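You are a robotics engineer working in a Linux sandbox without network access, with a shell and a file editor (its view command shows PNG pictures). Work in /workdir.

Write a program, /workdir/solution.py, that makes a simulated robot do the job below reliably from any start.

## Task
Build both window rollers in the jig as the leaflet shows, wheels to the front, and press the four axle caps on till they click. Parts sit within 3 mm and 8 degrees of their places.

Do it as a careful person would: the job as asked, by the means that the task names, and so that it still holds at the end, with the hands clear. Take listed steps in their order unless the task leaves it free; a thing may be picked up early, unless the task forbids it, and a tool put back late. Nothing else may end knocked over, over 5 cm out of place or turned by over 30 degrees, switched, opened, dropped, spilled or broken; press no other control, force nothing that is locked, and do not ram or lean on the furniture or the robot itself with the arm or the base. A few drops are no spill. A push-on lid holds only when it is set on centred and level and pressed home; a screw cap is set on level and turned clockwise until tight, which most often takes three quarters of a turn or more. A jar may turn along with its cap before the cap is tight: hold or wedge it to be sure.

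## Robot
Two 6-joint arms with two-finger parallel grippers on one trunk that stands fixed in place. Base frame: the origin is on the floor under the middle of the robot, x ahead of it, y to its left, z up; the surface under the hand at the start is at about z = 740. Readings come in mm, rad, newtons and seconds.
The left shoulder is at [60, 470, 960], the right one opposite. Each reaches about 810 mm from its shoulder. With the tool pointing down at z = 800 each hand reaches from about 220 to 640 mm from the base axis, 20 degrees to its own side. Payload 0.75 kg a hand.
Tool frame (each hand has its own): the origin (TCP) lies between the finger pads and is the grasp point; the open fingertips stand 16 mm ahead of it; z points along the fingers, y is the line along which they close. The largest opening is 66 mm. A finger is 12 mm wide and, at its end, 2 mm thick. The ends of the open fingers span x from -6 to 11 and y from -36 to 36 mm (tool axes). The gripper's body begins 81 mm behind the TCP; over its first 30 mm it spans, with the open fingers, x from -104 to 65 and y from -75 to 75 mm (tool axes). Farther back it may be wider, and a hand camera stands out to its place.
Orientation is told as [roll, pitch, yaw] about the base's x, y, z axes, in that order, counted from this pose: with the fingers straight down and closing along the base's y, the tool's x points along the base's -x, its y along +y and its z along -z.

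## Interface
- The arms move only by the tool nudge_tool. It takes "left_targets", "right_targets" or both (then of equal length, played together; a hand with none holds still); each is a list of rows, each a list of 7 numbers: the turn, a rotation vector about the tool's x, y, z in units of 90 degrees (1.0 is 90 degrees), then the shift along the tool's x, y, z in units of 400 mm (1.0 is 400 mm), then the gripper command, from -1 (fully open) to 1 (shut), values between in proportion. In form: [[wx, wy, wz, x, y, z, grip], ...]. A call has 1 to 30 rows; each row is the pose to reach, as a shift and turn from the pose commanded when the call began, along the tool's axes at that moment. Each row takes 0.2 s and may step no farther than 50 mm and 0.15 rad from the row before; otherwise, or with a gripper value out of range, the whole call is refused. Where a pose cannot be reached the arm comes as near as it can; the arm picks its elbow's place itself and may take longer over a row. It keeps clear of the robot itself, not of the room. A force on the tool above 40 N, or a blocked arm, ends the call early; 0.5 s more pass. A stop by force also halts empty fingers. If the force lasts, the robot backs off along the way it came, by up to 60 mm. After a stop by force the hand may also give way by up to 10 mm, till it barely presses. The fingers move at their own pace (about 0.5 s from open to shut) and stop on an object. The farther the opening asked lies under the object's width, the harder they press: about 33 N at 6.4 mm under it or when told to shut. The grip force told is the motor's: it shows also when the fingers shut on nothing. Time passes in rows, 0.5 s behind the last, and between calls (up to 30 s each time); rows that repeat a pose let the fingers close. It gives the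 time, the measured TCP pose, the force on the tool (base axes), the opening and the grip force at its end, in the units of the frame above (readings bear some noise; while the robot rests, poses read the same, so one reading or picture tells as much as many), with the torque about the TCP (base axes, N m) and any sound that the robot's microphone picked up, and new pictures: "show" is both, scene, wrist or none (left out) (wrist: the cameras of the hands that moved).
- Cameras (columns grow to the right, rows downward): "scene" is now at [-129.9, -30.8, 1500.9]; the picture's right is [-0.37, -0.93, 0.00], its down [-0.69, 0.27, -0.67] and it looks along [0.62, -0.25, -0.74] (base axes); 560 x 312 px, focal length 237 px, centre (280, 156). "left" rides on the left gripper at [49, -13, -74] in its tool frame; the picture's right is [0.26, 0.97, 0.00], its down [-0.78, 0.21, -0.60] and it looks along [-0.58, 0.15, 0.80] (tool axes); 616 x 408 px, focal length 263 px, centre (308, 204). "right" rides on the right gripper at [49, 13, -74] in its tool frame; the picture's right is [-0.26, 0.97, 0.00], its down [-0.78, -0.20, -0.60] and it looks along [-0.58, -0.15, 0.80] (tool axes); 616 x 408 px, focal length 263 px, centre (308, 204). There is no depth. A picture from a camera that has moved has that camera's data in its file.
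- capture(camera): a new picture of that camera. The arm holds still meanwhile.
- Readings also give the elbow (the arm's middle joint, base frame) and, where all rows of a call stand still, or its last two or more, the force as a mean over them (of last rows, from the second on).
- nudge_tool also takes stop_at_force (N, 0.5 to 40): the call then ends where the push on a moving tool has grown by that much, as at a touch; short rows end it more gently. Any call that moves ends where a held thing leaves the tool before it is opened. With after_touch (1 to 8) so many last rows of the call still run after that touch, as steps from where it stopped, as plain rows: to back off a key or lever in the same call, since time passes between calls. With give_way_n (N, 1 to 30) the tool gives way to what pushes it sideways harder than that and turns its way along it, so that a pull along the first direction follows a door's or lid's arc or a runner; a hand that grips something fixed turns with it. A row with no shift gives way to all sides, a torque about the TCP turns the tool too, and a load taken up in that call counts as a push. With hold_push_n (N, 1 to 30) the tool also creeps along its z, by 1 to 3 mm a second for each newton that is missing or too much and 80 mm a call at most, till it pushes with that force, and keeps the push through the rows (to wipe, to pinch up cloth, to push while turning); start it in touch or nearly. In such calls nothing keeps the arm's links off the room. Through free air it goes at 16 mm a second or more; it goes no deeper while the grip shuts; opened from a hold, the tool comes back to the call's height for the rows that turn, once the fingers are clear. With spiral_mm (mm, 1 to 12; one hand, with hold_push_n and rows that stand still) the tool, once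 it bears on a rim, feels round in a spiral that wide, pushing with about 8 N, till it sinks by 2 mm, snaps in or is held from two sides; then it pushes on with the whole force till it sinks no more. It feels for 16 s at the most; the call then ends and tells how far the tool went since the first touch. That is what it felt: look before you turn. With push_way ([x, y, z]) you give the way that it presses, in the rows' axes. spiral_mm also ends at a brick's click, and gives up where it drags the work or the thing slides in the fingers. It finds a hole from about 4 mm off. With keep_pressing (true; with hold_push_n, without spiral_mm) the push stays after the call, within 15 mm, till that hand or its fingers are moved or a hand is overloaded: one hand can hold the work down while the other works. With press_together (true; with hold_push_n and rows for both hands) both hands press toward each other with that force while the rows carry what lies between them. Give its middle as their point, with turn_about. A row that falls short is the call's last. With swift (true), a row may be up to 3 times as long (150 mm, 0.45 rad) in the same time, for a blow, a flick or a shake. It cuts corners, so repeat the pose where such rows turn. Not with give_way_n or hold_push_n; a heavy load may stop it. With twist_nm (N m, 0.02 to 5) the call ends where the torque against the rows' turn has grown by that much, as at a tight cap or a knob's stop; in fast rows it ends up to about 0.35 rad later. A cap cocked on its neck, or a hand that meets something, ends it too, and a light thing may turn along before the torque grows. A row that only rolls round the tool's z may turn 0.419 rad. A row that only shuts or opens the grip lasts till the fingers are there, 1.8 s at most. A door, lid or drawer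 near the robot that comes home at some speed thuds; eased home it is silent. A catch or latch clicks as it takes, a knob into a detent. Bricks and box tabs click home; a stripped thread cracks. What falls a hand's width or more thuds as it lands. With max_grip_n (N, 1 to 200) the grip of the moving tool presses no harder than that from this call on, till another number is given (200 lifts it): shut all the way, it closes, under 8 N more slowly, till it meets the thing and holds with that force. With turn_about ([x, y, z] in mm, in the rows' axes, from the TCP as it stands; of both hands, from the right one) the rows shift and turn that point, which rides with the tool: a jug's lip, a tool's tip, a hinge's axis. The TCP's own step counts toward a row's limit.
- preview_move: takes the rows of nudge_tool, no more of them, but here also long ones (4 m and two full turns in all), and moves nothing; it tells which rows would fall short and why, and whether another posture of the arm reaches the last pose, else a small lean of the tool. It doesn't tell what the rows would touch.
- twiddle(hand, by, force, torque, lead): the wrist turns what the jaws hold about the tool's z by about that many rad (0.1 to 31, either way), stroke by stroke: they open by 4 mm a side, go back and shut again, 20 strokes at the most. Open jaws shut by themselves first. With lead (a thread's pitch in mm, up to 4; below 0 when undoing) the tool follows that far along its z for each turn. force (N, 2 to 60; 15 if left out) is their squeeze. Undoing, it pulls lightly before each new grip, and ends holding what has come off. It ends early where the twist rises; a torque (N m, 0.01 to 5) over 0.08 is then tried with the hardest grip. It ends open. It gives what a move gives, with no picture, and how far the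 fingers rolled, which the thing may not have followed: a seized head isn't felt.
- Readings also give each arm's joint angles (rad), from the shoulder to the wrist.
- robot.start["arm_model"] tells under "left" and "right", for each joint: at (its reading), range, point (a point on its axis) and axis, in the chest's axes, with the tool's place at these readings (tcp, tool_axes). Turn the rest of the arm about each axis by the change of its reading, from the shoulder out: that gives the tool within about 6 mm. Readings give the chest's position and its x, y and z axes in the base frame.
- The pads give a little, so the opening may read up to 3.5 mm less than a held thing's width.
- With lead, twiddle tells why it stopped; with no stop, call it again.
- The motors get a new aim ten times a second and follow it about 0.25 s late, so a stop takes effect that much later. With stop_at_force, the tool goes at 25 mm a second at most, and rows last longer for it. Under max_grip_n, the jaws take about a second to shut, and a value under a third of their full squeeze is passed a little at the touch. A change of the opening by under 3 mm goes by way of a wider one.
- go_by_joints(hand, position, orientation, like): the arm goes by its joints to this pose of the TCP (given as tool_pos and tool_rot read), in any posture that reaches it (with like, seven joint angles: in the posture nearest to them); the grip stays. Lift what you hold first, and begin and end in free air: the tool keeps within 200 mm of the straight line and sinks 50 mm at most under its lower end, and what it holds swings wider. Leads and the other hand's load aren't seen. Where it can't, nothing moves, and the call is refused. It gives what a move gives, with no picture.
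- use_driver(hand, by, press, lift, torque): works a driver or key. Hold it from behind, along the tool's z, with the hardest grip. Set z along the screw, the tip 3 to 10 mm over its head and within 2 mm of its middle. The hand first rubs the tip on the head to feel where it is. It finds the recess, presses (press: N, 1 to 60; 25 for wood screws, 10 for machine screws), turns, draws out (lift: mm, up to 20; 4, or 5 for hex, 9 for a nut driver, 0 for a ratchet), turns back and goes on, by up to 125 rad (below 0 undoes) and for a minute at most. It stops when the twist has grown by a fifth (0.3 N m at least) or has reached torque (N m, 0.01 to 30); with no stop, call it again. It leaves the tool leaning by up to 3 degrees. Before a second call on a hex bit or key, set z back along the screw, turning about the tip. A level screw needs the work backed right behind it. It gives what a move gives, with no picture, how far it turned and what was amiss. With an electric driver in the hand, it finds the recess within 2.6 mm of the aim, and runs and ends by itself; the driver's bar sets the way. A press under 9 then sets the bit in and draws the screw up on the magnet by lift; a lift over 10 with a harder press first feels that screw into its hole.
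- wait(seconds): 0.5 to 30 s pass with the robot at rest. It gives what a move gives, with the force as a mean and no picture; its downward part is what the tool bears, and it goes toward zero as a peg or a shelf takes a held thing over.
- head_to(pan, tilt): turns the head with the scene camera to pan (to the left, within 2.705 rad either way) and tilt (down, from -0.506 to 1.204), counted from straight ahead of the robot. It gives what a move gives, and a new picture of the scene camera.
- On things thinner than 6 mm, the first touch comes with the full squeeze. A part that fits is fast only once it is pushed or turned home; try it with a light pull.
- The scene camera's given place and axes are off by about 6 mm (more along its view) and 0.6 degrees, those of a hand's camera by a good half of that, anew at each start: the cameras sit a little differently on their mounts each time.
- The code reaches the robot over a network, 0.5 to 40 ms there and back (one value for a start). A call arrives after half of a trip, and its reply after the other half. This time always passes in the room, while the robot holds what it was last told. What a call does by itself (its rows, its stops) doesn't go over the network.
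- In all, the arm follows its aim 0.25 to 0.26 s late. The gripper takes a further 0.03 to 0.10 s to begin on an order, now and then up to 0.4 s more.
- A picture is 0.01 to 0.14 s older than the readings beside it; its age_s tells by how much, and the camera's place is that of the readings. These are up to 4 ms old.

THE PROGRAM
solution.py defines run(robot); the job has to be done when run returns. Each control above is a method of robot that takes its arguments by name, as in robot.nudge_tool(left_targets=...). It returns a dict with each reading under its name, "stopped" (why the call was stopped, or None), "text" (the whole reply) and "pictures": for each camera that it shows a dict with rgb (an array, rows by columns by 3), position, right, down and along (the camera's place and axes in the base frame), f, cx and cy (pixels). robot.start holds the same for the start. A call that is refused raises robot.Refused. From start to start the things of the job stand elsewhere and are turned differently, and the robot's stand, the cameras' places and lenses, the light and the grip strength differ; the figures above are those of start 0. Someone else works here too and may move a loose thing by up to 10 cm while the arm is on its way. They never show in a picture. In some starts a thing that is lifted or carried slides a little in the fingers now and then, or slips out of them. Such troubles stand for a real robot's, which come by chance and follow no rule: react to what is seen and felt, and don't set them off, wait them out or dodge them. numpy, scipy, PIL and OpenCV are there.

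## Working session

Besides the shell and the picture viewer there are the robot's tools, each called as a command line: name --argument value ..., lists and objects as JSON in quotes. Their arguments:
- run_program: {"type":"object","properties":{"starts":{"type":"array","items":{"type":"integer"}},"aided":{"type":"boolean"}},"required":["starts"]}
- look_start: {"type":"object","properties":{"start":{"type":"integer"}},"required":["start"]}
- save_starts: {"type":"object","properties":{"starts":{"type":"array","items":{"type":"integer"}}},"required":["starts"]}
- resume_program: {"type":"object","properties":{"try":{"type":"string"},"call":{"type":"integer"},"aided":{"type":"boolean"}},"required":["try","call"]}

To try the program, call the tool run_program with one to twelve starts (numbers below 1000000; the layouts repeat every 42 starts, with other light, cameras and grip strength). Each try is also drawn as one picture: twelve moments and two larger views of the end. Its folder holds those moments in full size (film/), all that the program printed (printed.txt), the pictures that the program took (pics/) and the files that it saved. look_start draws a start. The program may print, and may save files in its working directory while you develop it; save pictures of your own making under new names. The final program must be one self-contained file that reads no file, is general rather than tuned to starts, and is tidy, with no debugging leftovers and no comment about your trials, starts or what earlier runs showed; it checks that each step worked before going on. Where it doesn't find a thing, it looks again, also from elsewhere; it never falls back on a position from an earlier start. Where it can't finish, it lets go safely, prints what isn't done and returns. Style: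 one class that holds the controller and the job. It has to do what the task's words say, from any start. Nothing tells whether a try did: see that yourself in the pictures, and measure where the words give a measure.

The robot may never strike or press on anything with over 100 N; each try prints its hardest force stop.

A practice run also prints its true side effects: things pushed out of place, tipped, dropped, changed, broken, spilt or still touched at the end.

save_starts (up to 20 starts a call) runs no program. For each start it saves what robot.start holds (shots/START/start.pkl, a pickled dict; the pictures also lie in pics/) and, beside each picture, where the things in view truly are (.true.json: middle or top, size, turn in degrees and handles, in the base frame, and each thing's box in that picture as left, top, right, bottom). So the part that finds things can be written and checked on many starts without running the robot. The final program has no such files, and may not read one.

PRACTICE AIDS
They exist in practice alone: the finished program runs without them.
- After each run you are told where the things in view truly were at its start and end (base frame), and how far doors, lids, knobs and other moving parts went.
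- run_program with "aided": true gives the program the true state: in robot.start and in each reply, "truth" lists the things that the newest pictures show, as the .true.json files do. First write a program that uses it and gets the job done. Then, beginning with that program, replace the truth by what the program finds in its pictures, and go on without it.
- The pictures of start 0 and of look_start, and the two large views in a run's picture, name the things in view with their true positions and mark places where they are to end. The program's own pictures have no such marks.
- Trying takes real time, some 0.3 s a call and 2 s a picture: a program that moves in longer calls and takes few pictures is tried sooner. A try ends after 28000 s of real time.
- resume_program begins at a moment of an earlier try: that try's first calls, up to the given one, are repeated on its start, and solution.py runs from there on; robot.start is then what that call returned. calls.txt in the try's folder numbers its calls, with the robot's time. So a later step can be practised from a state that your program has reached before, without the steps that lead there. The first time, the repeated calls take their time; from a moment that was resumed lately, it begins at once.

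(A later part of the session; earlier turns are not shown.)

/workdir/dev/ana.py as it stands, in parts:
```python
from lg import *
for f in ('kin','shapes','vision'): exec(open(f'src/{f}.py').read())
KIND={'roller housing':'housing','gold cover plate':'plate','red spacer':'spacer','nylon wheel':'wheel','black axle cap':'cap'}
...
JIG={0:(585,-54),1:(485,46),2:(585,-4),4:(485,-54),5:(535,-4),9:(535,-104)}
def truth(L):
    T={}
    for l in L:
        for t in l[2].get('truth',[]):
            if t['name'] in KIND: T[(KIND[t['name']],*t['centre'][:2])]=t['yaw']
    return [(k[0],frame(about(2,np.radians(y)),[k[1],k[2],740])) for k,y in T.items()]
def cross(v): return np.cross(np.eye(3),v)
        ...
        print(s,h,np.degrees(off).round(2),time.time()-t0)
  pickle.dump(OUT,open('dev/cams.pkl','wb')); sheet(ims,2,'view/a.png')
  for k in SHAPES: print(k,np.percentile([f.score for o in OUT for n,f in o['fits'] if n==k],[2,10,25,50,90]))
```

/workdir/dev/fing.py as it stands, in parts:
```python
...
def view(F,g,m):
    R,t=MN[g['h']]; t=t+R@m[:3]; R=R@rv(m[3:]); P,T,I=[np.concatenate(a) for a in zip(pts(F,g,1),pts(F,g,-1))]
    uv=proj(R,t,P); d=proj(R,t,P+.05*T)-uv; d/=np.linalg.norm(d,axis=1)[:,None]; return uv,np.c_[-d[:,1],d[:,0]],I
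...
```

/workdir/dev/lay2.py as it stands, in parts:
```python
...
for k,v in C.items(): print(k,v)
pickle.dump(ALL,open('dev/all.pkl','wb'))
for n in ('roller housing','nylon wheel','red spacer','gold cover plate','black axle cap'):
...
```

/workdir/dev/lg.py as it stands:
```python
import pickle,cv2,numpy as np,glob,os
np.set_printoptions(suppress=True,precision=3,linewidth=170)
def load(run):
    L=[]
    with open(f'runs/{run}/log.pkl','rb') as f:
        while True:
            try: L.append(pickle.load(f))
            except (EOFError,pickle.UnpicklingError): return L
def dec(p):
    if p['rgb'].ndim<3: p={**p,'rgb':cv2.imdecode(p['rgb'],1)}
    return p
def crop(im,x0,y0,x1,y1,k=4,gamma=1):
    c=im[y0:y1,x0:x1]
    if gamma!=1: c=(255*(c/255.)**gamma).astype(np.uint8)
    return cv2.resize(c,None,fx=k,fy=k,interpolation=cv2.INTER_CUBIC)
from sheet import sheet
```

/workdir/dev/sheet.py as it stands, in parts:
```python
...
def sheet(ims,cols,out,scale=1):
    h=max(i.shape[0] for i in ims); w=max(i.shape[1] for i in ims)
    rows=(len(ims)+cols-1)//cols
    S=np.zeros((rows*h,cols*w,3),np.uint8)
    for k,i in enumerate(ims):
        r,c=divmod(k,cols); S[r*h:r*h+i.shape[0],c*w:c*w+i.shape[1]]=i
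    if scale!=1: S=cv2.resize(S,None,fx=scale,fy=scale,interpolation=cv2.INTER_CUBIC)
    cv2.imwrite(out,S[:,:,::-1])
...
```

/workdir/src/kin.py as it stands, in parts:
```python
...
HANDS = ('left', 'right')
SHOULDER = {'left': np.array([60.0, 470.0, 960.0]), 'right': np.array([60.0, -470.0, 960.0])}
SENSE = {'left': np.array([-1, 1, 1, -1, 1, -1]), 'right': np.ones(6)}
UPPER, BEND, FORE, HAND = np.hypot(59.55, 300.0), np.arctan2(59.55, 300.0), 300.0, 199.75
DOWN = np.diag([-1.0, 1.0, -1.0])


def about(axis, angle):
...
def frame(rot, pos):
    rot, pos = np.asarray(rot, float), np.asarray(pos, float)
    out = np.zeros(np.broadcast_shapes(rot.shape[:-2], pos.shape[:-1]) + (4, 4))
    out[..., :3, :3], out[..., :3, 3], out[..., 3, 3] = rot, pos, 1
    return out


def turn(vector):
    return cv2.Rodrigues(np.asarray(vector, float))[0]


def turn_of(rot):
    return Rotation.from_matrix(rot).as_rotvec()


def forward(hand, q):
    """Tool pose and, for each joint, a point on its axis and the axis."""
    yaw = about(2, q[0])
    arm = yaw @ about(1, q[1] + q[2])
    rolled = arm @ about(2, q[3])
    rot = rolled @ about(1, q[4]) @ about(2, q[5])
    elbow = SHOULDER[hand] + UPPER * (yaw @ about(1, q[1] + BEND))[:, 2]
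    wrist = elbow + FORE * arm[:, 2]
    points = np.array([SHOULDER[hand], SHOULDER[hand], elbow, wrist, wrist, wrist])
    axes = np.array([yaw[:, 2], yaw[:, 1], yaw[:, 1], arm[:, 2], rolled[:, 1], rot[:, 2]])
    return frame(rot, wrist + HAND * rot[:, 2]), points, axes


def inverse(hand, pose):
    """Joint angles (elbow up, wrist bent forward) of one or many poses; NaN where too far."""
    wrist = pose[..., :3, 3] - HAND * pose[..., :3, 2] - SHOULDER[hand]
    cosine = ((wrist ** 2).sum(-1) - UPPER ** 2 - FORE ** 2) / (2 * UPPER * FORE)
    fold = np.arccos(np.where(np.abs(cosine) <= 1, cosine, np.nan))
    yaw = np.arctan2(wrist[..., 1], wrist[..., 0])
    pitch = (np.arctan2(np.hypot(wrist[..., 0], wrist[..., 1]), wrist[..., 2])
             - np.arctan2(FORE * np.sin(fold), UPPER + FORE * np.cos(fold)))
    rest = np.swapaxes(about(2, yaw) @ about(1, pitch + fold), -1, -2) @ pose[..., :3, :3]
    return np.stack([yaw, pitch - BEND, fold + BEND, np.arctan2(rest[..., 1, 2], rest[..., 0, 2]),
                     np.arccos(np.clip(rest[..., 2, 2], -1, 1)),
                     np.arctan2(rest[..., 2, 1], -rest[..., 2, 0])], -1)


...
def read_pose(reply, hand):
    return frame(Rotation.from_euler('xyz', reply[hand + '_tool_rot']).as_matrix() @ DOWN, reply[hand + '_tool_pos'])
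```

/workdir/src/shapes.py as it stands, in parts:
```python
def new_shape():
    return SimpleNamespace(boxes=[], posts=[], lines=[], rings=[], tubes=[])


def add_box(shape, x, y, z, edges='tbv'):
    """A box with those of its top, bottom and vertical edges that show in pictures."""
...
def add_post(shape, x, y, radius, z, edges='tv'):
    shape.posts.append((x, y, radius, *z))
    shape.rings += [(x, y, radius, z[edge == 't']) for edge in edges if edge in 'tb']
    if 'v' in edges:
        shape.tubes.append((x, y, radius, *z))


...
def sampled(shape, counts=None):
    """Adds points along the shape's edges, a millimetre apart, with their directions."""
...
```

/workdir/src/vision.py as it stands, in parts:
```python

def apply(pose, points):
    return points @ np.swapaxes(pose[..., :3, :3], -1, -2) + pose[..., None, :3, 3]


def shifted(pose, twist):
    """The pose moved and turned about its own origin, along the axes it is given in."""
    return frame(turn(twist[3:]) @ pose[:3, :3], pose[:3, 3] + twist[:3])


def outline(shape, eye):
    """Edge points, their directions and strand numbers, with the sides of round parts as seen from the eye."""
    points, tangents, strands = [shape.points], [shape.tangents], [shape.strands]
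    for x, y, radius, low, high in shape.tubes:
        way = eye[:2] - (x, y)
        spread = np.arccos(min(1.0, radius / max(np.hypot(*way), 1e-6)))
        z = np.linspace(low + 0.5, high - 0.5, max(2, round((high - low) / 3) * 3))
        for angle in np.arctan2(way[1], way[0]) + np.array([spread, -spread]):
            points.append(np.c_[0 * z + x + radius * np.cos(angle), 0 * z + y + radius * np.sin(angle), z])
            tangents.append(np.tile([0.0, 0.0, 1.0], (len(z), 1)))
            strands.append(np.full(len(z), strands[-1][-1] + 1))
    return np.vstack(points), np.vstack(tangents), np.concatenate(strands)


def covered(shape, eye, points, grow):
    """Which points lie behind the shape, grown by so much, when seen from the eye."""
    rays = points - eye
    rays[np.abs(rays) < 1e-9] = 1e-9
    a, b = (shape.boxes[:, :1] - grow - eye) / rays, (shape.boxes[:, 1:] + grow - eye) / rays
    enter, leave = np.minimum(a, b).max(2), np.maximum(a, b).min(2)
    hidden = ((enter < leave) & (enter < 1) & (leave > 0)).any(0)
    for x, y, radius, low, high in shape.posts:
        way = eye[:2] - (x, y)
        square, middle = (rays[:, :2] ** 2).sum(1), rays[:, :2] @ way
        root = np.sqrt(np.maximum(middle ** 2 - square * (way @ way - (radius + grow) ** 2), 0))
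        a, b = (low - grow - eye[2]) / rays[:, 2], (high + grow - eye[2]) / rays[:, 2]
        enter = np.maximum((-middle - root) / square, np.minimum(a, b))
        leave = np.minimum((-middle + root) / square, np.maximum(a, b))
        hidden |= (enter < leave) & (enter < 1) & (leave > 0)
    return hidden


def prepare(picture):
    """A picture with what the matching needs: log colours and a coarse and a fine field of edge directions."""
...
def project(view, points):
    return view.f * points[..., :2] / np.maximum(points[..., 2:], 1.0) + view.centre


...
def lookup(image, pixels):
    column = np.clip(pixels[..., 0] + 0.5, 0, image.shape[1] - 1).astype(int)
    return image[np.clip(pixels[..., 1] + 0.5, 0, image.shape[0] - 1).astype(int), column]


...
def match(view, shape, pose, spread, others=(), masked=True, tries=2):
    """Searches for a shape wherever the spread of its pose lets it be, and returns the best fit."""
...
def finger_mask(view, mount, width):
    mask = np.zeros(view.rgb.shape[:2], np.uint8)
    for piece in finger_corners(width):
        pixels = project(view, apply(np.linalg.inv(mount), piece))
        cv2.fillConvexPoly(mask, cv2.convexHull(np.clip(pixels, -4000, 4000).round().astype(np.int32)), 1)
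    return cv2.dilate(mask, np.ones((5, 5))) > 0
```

View /workdir/view/a.png

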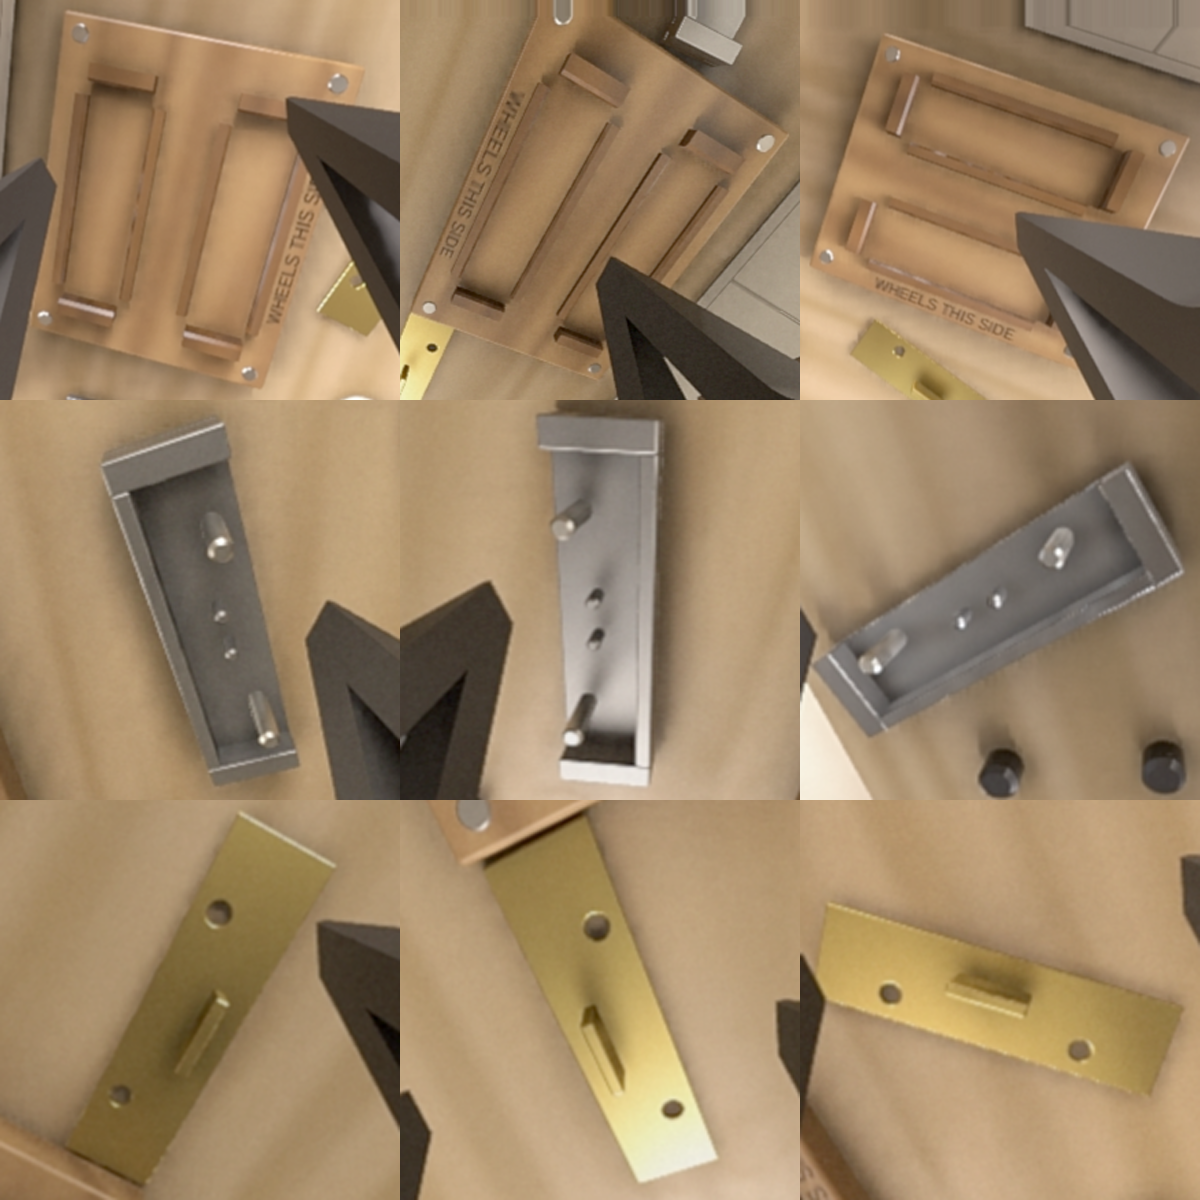

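View /workdir/view/b.png

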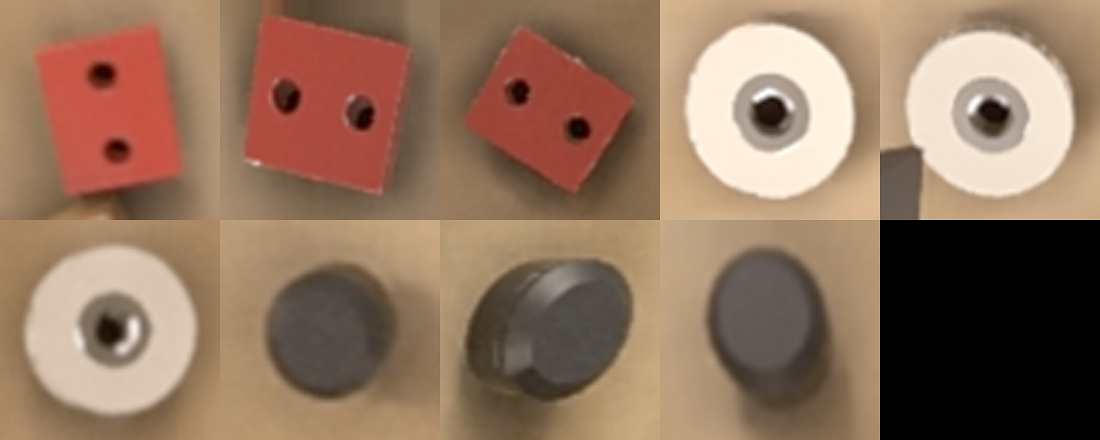

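```bash
cd /workdir; cat > dev/t11.py <<'E'
from ana import *
O=pickle.load(open('dev/cams.pkl','rb'))
ims=[]
for s in (1,4):
    jx,jy=JIG[s]; gx,gy=np.meshgrid(np.arange(320,-340,-1.),np.arange(620,-480,-1.),indexing='ij')
    P=np.dstack([gx+jx,gy+jy,0*gx+740]).reshape(-1,3); st=[]
    for o in O:
        if o['s']!=s or o['K'][2,3]<950: continue
        v=prepare(dec(o['pic'])); v.mask=finger_mask(v,np.linalg.inv(o['tool'])@o['K'],66)
        C=apply(np.linalg.inv(o['K']),P); u=project(v,C); ok=(C[:,2]>20)&(u>0).all(1)&(u<v.size-1).all(1)&~lookup(v.mask,u)
        c=lookup(v.rgb,u).astype(np.float16); c[~ok]=np.nan; st.append(c)
    st=np.array(st[:14]); n=(~np.isnan(st[...,0])).sum(0); st=np.sort(st,0); im=np.take_along_axis(st,(n//2)[None,:,None].clip(0,len(st)-1).repeat(3,2),0)[0]
    im=np.nan_to_num(im).astype(np.uint8).reshape(*gx.shape,3).copy()
    for x in range(-300,301,100): cv2.line(im,(0,320-x),(1100,320-x),(0,255,255),1); cv2.putText(im,str(x),(0,318-x),0,.4,(0,255,255))
    for y in range(-400,601,100): cv2.line(im,(620-y,0),(620-y,660),(0,255,255),1); cv2.putText(im,str(y),(622-y,12),0,.4,(0,255,255))
    ims.append(im)
sheet(ims,1,'view/a.png')
A=pickle.load(open('dev/all.pkl','rb'))
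R=np.array([np.array(x['centre'][:2])-j for s,(j,t) in A.items() for x in t if x['name'] in KIND])
print(R.min(0),R.max(0)); print(R[R[:,0]>70].round())
E
timeout 200 python3 dev/t11.py
```

```text
[-224. -278.] [188. 343.]
[[188. 263.]
 [147. 282.]
 [ 87. 285.]
 [ 87. 273.]
 [ 80. 264.]
 [ 73. 276.]
 [ 98. 291.]
 [106. 282.]]
```

View /workdir/view/a.png

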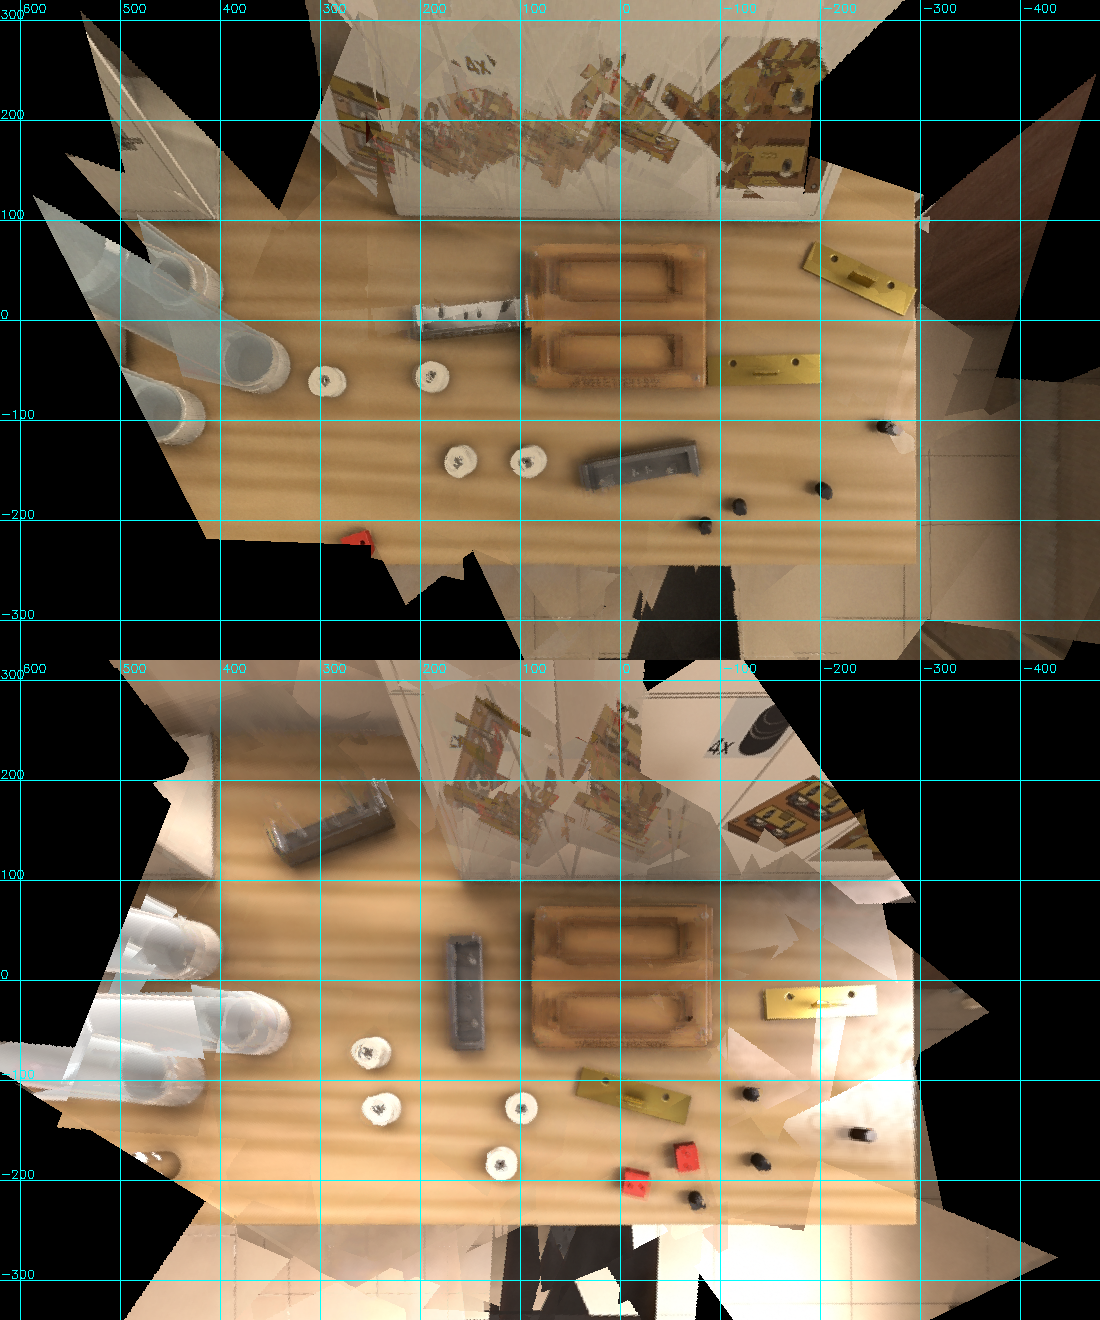

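```bash
cd /workdir; cat > dev/t12.py <<'E'
from ana import *
O=pickle.load(open('dev/cams.pkl','rb'))
ims=[]
for s in (1,4,5):
    jx,jy=JIG[s]; V=[]
    for o in O:
        if o['s']!=s: continue
        v=prepare(dec(o['pic'])); v.mask=finger_mask(v,np.linalg.inv(o['tool'])@o['K'],66); v.g=v.log.mean(2)-cv2.GaussianBlur(v.log.mean(2),(0,0),6); v.fields=None; V.append((v,np.linalg.inv(o['K'])))
    def stack(x0,a,gz,gy,what):
        P=np.dstack([jx+x0+gz*np.tan(a),gy+jy,gz+740]).reshape(-1,3); st=[]
        for v,B in V:
            C=apply(B,P); u=project(v,C); ok=(C[:,2]>20)&(u>0).all(1)&(u<v.size-1).all(1)&~lookup(v.mask,u)
            if ok.mean()<.1: continue
            c=lookup(getattr(v,what),u).astype(np.float32); c[~ok]=np.nan; st.append(c)
        return np.array(st)
    gz,gy=np.meshgrid(np.arange(200,20,-3.),np.arange(200,-200,-3.),indexing='ij'); R=[]
    for x0 in range(90,150,4):
        for a in np.radians(np.arange(0,30,2)):
            st=np.nan_to_num(stack(x0,a,gz,gy,'g')); R.append((((st.sum(0)**2).sum()-(st**2).sum())/(st**2).sum(),x0,np.degrees(a)))
    R.sort(reverse=True); print(s,np.array(R[:4]))
    _,x0,a=R[0]; gz,gy=np.meshgrid(np.arange(330,-10,-1.),np.arange(260,-260,-1.),indexing='ij')
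    im=np.nan_to_num(np.nanmedian(stack(x0,np.radians(a),gz,gy,'rgb'),0)).reshape(*gz.shape,3).astype(np.uint8); ims.append(im)
sheet(ims,3,'view/a.png')
E
timeout 400 python3 -W ignore dev/t12.py
```

```text
1 [[  2.651  98.     20.   ]
 [  2.487 102.     18.   ]
 [  2.449  94.     22.   ]
 [  2.417  94.     24.   ]]
4 [[  1.951  98.     20.   ]
 [  1.9   102.     16.   ]
 [  1.864  94.     24.   ]
 [  1.822  98.     22.   ]]
5 [[ 0.467 94.    18.   ]
 [ 0.422 90.    22.   ]
 [ 0.402 90.    20.   ]
 [ 0.398 98.    16.   ]]
```

View /workdir/view/a.png

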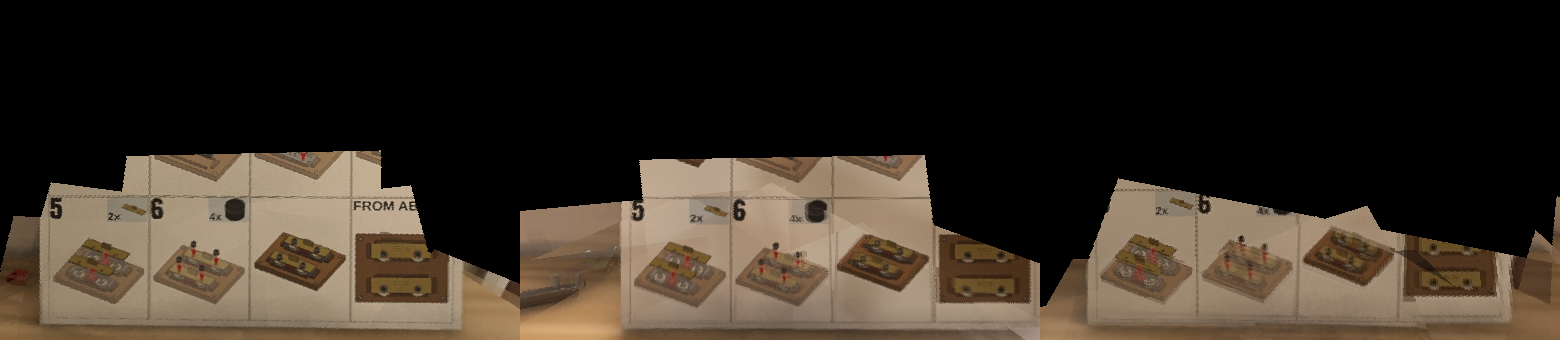

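```bash
cd /workdir; python3 - <<'E'
import re
s=open('src/kin.py').read()
a=s.index('def forward'); b=s.index('def inverse')
s=s[:a]+'''def apply(pose, points):
    return points @ np.swapaxes(pose[..., :3, :3], -1, -2) + pose[..., None, :3, 3]


def shifted(pose, twist):
    """The pose moved and turned about its own origin, along the axes it is given in."""
    return frame(turn(twist[3:]) @ pose[..., :3, :3], pose[..., :3, 3] + twist[:3])


def twist_between(pose, goal):
    return np.r_[goal[:3, 3] - pose[:3, 3], turn_of(goal[:3, :3] @ pose[:3, :3].T)]


def raised(pose, height):
    return frame(pose[..., :3, :3], pose[..., :3, 3] + np.multiply.outer(height, UP))


def flat(x, y, z, yaw=0.0):
    return frame(about(2, yaw), np.stack(np.broadcast_arrays(x, y, z), -1))


def lever(arm):
    """What a shift and turn at one point come to at another point, that far away."""
    return np.block([[np.eye(3), np.cross(arm, np.eye(3))], [np.zeros((3, 3)), np.eye(3)]])


def forward(hand, q):
    """Tool pose and, for each joint, a point on its axis and the axis."""
    q = np.moveaxis(q, -1, 0)
    yaw = about(2, q[0])
    arm = yaw @ about(1, q[1] + q[2])
    rolled = arm @ about(2, q[3])
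    rot = rolled @ about(1, q[4]) @ about(2, q[5])
    elbow = SHOULDER[hand] + UPPER * (yaw @ about(1, q[1] + BEND))[..., 2]
    wrist = elbow + FORE * arm[..., 2]
    points = np.stack(np.broadcast_arrays(SHOULDER[hand], SHOULDER[hand], elbow, wrist, wrist, wrist), -2)
    axes = np.stack([yaw[..., 2], yaw[..., 1], yaw[..., 1], arm[..., 2], rolled[..., 1], rot[..., 2]], -2)
    return frame(rot, wrist + HAND * rot[..., 2]), points, axes


def jacobian(hand, q, point):
    """How each joint shifts and turns a point that rides with the tool."""
    _, points, axes = forward(hand, q)
    return np.vstack([np.cross(axes, point - points).T, axes.T])


'''+s[b:]
s=s.replace("DOWN = np.diag([-1.0, 1.0, -1.0])\n","DOWN, UP = np.diag([-1.0, 1.0, -1.0]), np.array([0.0, 0.0, 1.0])\n")
s+='''

def read_joints(reply, hand):
    """The coarse joint readings, sharpened by the reading of the tool's pose."""
    q = np.delete(reply[hand + '_joint angles'], 2) * SENSE[hand]
    pose, grain = forward(hand, q)[0], np.repeat([0.08, 0.0004], 3)
    slopes = jacobian(hand, q, pose[:3, 3]) / grain[:, None]
    gap = twist_between(pose, read_pose(reply, hand)) / grain
    return q + np.linalg.solve(slopes.T @ slopes + np.eye(6) / 0.0006 ** 2, slopes.T @ gap)


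def friction_lag(hand, q):
    """How far each joint rests from its aim after it has turned forward, and after it has turned back."""
    tool, points, axes = forward(hand, q)
    shoulder, elbow, wrist = points[..., 1, :], points[..., 2, :], points[..., 3, :]
    weights = [(7.8, (shoulder + elbow) / 2), (7.4, (elbow + wrist) / 2), (8.3, 0.55 * wrist + 0.45 * tool[..., :3, 3])]
    load = [sum(weight * (np.cross(UP, middle - points[..., joint, :]) * axes[..., joint, :]).sum(-1)
                for weight, middle in weights[joint - 1:]) / 1000 for joint in (1, 2, 3)]
    load = np.stack([0 * load[0], *load, 0 * load[0], 0 * load[0]], -1)
    return ((load * [0, 0.85, 0, 9, 0, 0] + [-1.9, -0.65, 1, -2.7, -3.4, -4.2]) / 1000,
            (load * [0, 4.26, 5.04, 9, 0, 0] + [1.9, 2.77, -2.8, 2.7, 4.1, 4.2]) / 1000)
'''
open('src/kin.py','w').write(s)
s=open('src/vision.py').read()
s='\n\n'+s[s.index('def outline'):]
open('src/vision.py','w').write(s)
E
cat > dev/t13.py <<'E'
from ana import *
from err import torques
E
cat > dev/t13.py <<'E'
from ana import *
D=[];G=[]
for s in (0,1,4):
  for n,k,o in load(f'009_start{s}'):
    for h in HANDS:
        if h+'_tool_pos' in o:
            q0=np.delete(o[h+'_joint angles'],2)*SENSE[h]; q=read_joints(o,h); D.append(np.r_[1000*(q-q0)]); G.append(twist_between(forward(h,q)[0],read_pose(o,h))*[1,1,1,1e3,1e3,1e3])
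print(np.mean(D,0),np.std(D,0),np.abs(D).max(0)); print(np.mean(G,0),np.std(G,0),np.abs(G).max(0))
print(q,friction_lag(h,q), friction_lag(h,np.array([0,1,.6,.4,1,0])))
r=np.array([1.,2,3]); print(lever(r)@[0,0,0,0,0,1],np.cross([0,0,1],r))
print([ (k,o['text']) for n,k,o in load('009_start0')[3:5]])
E
timeout 100 python3 dev/t13.py
```

```text
[ 0.057 -0.046  0.146 -0.033 -0.13  -0.107] [0.544 0.498 0.558 0.541 0.571 0.922] [1.425 1.57  1.625 1.76  1.725 1.826]
[-0.016 -0.003 -0.014  0.01  -0.118  0.048] [0.045 0.064 0.038 0.355 0.362 0.415] [0.158 0.141 0.12  1.155 1.294 0.779]
[ 0.002 -0.272  1.977 -0.002  1.449  0.001] (array([-0.002,  0.002,  0.001, -0.003, -0.003, -0.004]), array([0.002, 0.016, 0.015, 0.003, 0.004, 0.004])) (array([-0.002,  0.007,  0.001, -0.005, -0.003, -0.004]), array([0.002, 0.044, 0.017, 0.001, 0.004, 0.004]))
[-2.  1.  0.  0.  0.  1.] [-2.  1.  0.]
[({'left_targets': [[0.008375981022497066, -0.006630872458920944, -0.07338151150803798, -0.02381033128260995, -0.03481253632933644, -0.002259351207507052, -1.0], [0.017990860553710217, -0.011578274010764994, -0.14682788358824542, -0.04589678231597503, -0.07155823864284713, -0.004197444862414273, -1.0], [0.02862281781935035, -0.014685143081451869, -0.2203288138785696, -0.06612967330895884, -0.11014970289697089, -0.005813303367406206, -1.0], [0.04003484397411563, -0.015815864121668154, -0.29387384457329313, -0.084383986175702, -0.15049120685521658, -0.007106158597050011, -1.0], [0.051976185831268486, -0.014857299206543677, -0.3674522667633016, -0.10053989260626892, -0.19247897388410834, -0.008075452336938724, -1.0], [0.0641838162740012, -0.01171976052208958, -0.44105301877755754, -0.11448326635409316, -0.23600147026228327, -0.008720836589840247, -1.0], [0.07638392781606425, -0.006337926434605136, -0.5146645763729891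, -0.1261061776078928, -0.2809397350144323, -0.009042173748667323, -1.0], [0.08829344565035965, 0.0013282953246620058, -0.5882748323450321, -0.135307367379729, -0.32716774114568353, -0.009039536636217918, -1.0], [0.09962155644209292, 0.01129295286179455, -0.6618709627700962, -0.1419926999135751, -0.37455278702017, -0.008713208411660957, -1.0], [0.1100712490917576, 0.023543278093166, -0.7354392766267567, -0.1460755911998956, -0.422955916500472, -0.008063682343890832, -1.0]]}, "clock: 5.6\nleft_tool_pos: [383.7, 305.2, 1026.8]\nleft_tool_rot: [-0.098, 0.117, 1.152]\nleft_contact_force: [-4.2, 1.2, -0.4]\nleft_torque: [0.1, 0.09, -0.01]\nleft_grip_width: 66.0\nleft_gripper_force: 0.0\nleft_joint angles: [0.407, -0.045, 0.0, 1.744, 0.122, 1.347, 1.541]\nleft_elbow: [101.9, 451.9, 1262.0]\nright_tool_pos: [330.3, -469.4, 1025.4]\nright_tool_rot: [0.001, 0.023, 0.002]\nright_contact_force: [3.3, -0.3, 0.2]\nright_torque: [0.05, 0.11, 0.01]\nright_grip_width: 66.0\nright_gripper_force: 0.0\nright_joint angles: [0.002, -0.269, 0.0, 1.974, 0.002, 1.461, 0.0]\nright_elbow: [38.0, -470.1, 1265.1]\nleft joints allow a turn about the tool's z of: [4.538, -1.396]\nchest position: [-0.2, -0.1, 960.1]\nchest axes: [[1.0, 0.0, 0.0], [0.0, 1.0, 0.0], [0.0, 0.0, 1.0]]\nhead pan, tilt: [-0.38, 0.833]"), ({'left_targets': [[0.0034838734748925946, 0.01092205827352, -0.07452765220717196, 0.044001363659149174, -0.02048062102191466, 0.008689222824478406, -1.0], [0.0049086025823910666, 0.022575770800676576, -0.14918885585708133, 0.08973400564087924, -0.03869647096225066, 0.017643007009044708, -1.0], [0.004168550008725626, 0.0347047491324614, -0.22396987938073254, 0.13708250343235875, -0.05453071934146749, 0.026832513843972946, -1.0], [0.0011813284089374917, 0.04704116449012946, -0.2988559914026277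, 0.18592390450793303, -0.06787307239437951, 0.03622856804240314, -1.0], [-0.0041114195341609115, 0.05930714296367732, -0.3738313456105103, 0.23612810030428746, -0.07862024318638376, 0.04580175927284387, -1.0], [-0.0041114195341609115, 0.05930714296367732, -0.3738313456105103, 0.23612810030428746, -0.07862024318638376, 0.04580175927284387, -1.0], [-0.0041114195341609115, 0.05930714296367732, -0.3738313456105103, 0.23612810030428746, -0.07862024318638376, 0.04580175927284387, -1.0]]}, "clock: 7.5\nleft_tool_pos: [378.7, 202.2, 1023.8]\nleft_tool_rot: [0.009, 0.23, 1.738]\nleft_contact_force: [-3.2, 2.2, 0.0]\nleft_mean force: [-3.38, 2.43, -1.0]\nleft_torque: [0.08, 0.05, -0.05]\nleft_grip_width: 66.0\nleft_gripper_force: 0.1\nleft_joint angles: [0.618, 0.089, 0.0, 1.6, 0.176, 1.297, 2.32]\nleft_elbow: [129.9, 419.8, 1253.8]\nright_tool_pos: [330.1, -469.4, 1025.3]\nright_tool_rot: [0.001, 0.023, 0.002]\nright_contact_force: [2.5, 0.3, 1.1]\nright_mean force: [3.38, 0.01, 1.06]\nright_torque: [0.02, 0.09, 0.01]\nright_grip_width: 66.0\nright_gripper_force: 0.0\nright_joint angles: [0.002, -0.271, 0.0, 1.974, 0.002, 1.459, 0.0]\nright_elbow: [36.8, -470.1, 1265.0]\nleft joints allow a turn about the tool's z of: [5.236, -0.698]\nchest position: [-0.2, -0.1, 960.1]\nchest axes: [[1.0, 0.0, 0.0], [0.0, 1.0, 0.0], [0.0, 0.0, 1.0]]\nhead pan, tilt: [-0.38, 0.833]")]
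```

```bash
cd /workdir; cat > src/find.py <<'E'


def ramp(value, low, high):
    return np.clip((value - low) / (high - low), 0, 1)


def tint(kind, light, red, yellow):
    """How much a colour, told as its difference from the bench's wood, looks like that of a kind of part."""
    grey = ramp(-yellow, 0.06, 0.14) * ramp(-red, -0.1, 0.04)
    return {'housing': grey, 'wheel': grey * ramp(light, 0.0, 0.2), 'spacer': ramp(red, 0.15, 0.35),
            'cap': np.maximum(grey * ramp(-light, -0.35, -0.15), ramp(-light, 0.4, 0.7)),
            'plate': np.maximum(ramp(yellow, 0.04, 0.14) * ramp(-red, -0.1, -0.04), ramp(light, 0.2, 0.4))}[kind]


def stencil(shape, yaw, cell):
    """A filter that sets a shape's footprint against the ground around it."""
    size = int((shape.radius + 10) / cell)
    grid = np.moveaxis(np.mgrid[-size:size + 1, -size:size + 1], 0, -1) * cell @ about(2, yaw)[:2, :2]
    half = np.abs(shape.points[:, :2]).max(0)
    outside = (np.abs(grid) - half).max(-1) if len(shape.boxes) else np.linalg.norm(grid, axis=-1) - shape.radius
    inner, outer = outside < -1, (outside > 3) & (outside < 9)
    return (inner / inner.sum() - outer / outer.sum()).astype(np.float32)


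def patches(view, pixels, usable, kind, cell, yaws):
    """Cells of a grid on the bench, with a yaw each, where the colours suggest a part; the likeliest first."""
    colour = cv2.GaussianBlur(np.log(view.rgb.astype(np.float32) + 8), (0, 0), 0.6)
    colour = cv2.remap(colour, pixels.astype(np.float32), None, cv2.INTER_LINEAR, borderMode=cv2.BORDER_REPLICATE)
    channels = colour.mean(2), colour[..., 0] - colour[..., 1], colour[..., 1] - colour[..., 2]
    likeness = (usable * tint(kind, *(c - np.median(c[usable]) for c in channels))).astype(np.float32)
    answers = np.array([cv2.filter2D(likeness, -1, stencil(SHAPES[kind], yaw, cell)) for yaw in yaws])
    best = answers.max(0)
    peaks = np.argwhere(usable & (best > 0.25) & (best == cv2.dilate(best, np.ones((15, 15)))))
    peaks = sorted(map(tuple, peaks), key=lambda peak: -best[peak])
    return [(peak, yaws[answers[:, peak[0], peak[1]].argmax()], best[peak]) for peak in peaks[:8]]
E
sed -i "s/for f in ('kin','shapes','vision')/for f in ('kin','shapes','vision','find')/" dev/ana.py
cat > dev/t14.py <<'E'
from ana import *
import time
O=pickle.load(open('dev/cams.pkl','rb'))
B=new_shape(); add_box(B,(98,110),(-300,222),(0,30));add_box(B,(110,250),(-300,222),(0,200)); add_box(B,(-68,68),(-85,85),(0,22))
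for x,y in((-45,358),(-97,443),(30,426)): add_post(B,x,y,30,(0,125))
B=sampled(B); cell=1.5; R=[]; t0=time.time()
YAWS=dict(housing=np.arange(24)*np.pi/24,plate=np.arange(24)*np.pi/24,spacer=np.arange(8)*np.pi/8,wheel=[0],cap=[0])
O=[o for o in O if o['K'][2,3]>980][::2]; print(len(O))
TR={s:truth(load(f'009_start{s}')) for s in JIG}
for n,o in enumerate(O):
    v=prepare(dec(o['pic'])); v.mask=finger_mask(v,np.linalg.inv(o['tool'])@o['K'],66); J=flat(*JIG[o['s']],740.)
    g=np.moveaxis(np.mgrid[-242:245:cell,-293:400:cell,5:6],0,-1)[:,:,0]; rel=np.linalg.inv(o['K'])@J; eye=np.linalg.inv(rel)[:3,3]
    P=apply(rel,g.reshape(-1,3)).reshape(g.shape); u=project(v,P)
    ok=(P[...,2]>20)&(u>0).all(-1)&(u<v.size-1).all(-1)&~lookup(v.mask,u)&(np.linalg.norm(g-eye,axis=-1)<min(600,2.2*eye[2])); ok[ok]=~covered(B,eye,g[ok],0)
    if ok.sum()<2000: continue
    for kind in YAWS:
        seen=set()
        for peak,yaw,best in patches(v,u,ok,kind,cell,YAWS[kind]):
            fs=[]
            for y in ([yaw,yaw+np.pi] if kind in('housing','plate') else [yaw]):
                pose=rel@flat(*g[peak][:2],0.,y); Rm=np.kron(np.eye(2),rel[:3,:3]); S=Rm@np.diag([3,3,1,.003,.003,{'spacer':.25,'wheel':.001,'cap':.001}.get(kind,.07)])**2@Rm.T
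                f=match(v,SHAPES[kind],pose,S)
                if f: fs.append(f)
            if not fs: continue
            fs.sort(key=lambda f:-f.score); f=fs[0]; W=o['K']@f.pose
            d,i=min((np.linalg.norm(W[:2,3]-p[:2,3]),i) for i,(k,p) in enumerate(TR[o['s']]) if k==kind); da=np.degrees(turn_of(W[:3,:3]@TR[o['s']][i][1][:3,:3].T)[2])
            dk=min((np.linalg.norm(W[:2,3]-p[:2,3]),k) for k,p in TR[o['s']])
            if d<4: seen.add(i)
            R.append((kind,d<4,best,f.score,len(f.edges.own)/f.edges.total,np.linalg.norm(f.pose[:3,3]),da,f.score-fs[-1].score,n,dk))
        for i,(k,p) in enumerate(TR[o['s']]):
            if k==kind and i not in seen:
                c=((apply(np.linalg.inv(J)@p,SHAPES[k].points)[:,:2]-g[0,0,:2])/cell).astype(int).clip(0,np.array(ok.shape)-1)
                if ok[c[:,0],c[:,1]].mean()>.9: print('missed',k,n,o['s'],np.linalg.norm(p[:3,3]-o['K'][:3,3]).round(),(p[:2,3]-J[:2,3]))
print(time.time()-t0)
for kind in YAWS:
    T=np.array([r[2:8] for r in R if r[0]==kind and r[1]]); print(kind,len(T)); print(np.percentile(T,[0,5,25,50],axis=0)[:,:3].T)
    if kind in('housing','plate'): print(' flips',T[np.abs(T[:,4])>10],np.percentile(T[:,5],[5,25,50]))
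    if kind=='spacer': print(' flips',T[np.abs((T[:,4]+90)%180-90)>10])
    for r in sorted([r for r in R if r[0]==kind and not r[1]],key=lambda r:-r[3])[:7]: print('   false',np.round(r[2:6],2),r[8],round(r[9][0]),r[9][1])
E
timeout 500 python3 -W ignore dev/t14.py
```

```text
23
missed cap 1 0 366.0 [-134. -169.]
missed cap 1 0 391.0 [-132. -208.]
missed cap 1 0 369.0 [-103. -163.]
missed cap 1 0 354.0 [-187. -159.]
missed cap 3 0 318.0 [-134. -169.]
missed cap 3 0 340.0 [-132. -208.]
missed cap 3 0 320.0 [-103. -163.]
missed cap 3 0 310.0 [-187. -159.]
missed cap 12 4 305.0 [-113. -129.]
missed cap 13 4 384.0 [-113. -129.]
missed cap 13 4 396.0 [-179. -137.]
missed cap 13 4 465.0 [-153. -235.]
missed cap 16 5 406.0 [-114. -146.]
missed cap 16 5 443.0 [-110. -192.]
missed housing 19 9 263.0 [-149.  113.]
missed wheel 19 9 259.0 [-96. 256.]
missed wheel 19 9 249.0 [-108.  202.]
missed wheel 19 9 282.0 [-111.  308.]
missed wheel 19 9 254.0 [-31. 127.]
missed cap 22 9 394.0 [ -93. -159.]
missed cap 22 9 418.0 [  10. -173.]
missed cap 22 9 390.0 [ -49. -148.]
missed cap 22 9 483.0 [-189. -269.]
41.13695693016052
housing 22
[[0.498 0.582 0.805 0.871]
 [0.491 0.549 0.641 0.722]
 [0.489 0.544 0.87  1.   ]]
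 flips [] [0.105 0.177 0.213]
   false [  0.94   0.8    1.   260.11] 19 7 housing
   false [  0.36   0.5    0.46 348.33] 20 10 housing
   false [  0.65   0.43   0.79 267.29] 7 31 housing
   false [  0.39   0.34   0.47 374.45] 5 10 housing
   false [  0.5    0.33   0.83 350.56] 22 122 wheel
   false [  0.5    0.32   0.83 350.54] 22 121 wheel
   false [  0.5    0.32   0.83 350.  ] 22 121 wheel
plate 24
[[0.504 0.545 0.802 0.894]
 [0.592 0.711 0.751 0.801]
 [0.565 0.746 0.965 1.   ]]
 flips [] [0.089 0.159 0.182]
   false [  0.43   0.58   0.55 587.78] 8 19 plate
   false [  0.43   0.58   0.55 587.95] 8 19 plate
   false [  0.43   0.52   0.57 585.46] 8 15 plate
   false [  0.45   0.51   0.61 360.03] 12 21 plate
   false [  0.45   0.43   0.81 349.03] 12 40 plate
   false [  0.45   0.4    0.86 342.75] 12 53 plate
   false [  0.39   0.4    1.   447.4 ] 8 111 housing
spacer 23
[[0.385 0.845 0.942 0.964]
 [0.509 0.528 0.724 0.764]
 [0.368 0.653 0.939 1.   ]]
 flips [[  0.889   0.514   0.644 400.306  93.841   0.   ]]
   false [  0.38   0.51   0.48 269.39] 12 10 spacer
   false [  0.38   0.51   0.48 269.35] 12 10 spacer
   false [  0.38   0.46   0.51 270.52] 12 7 spacer
wheel 79
[[0.578 0.644 0.772 0.799]
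 [0.686 0.79  0.842 0.891]
 [0.242 0.681 1.    1.   ]]
   false [  0.83   0.96   1.   245.69] 19 7 wheel
   false [  0.83   0.96   1.   245.71] 19 7 wheel
   false [  0.83   0.96   1.   245.75] 19 7 wheel
   false [  0.83   0.96   1.   245.77] 19 7 wheel
   false [  0.83   0.94   1.   257.53] 19 6 wheel
   false [  0.91   0.73   1.   253.46] 19 8 wheel
   false [  0.91   0.72   1.   253.49] 19 8 wheel
cap 33
[[0.683 0.776 0.893 0.96 ]
 [0.649 0.669 0.732 0.757]
 [0.833 0.992 1.    1.   ]]
   false [  0.87   0.87   1.   287.43] 1 1 wheel
   false [  0.89   0.85   1.   291.57] 13 1 wheel
   false [  0.84   0.83   1.   283.97] 13 1 wheel
   false [  0.85   0.83   1.   287.01] 17 2 wheel
   false [  0.88   0.81   1.   277.53] 11 1 wheel
   false [  0.86   0.8    1.   248.63] 19 6 wheel
   false [  0.8    0.79   1.   267.98] 3 2 wheel
```

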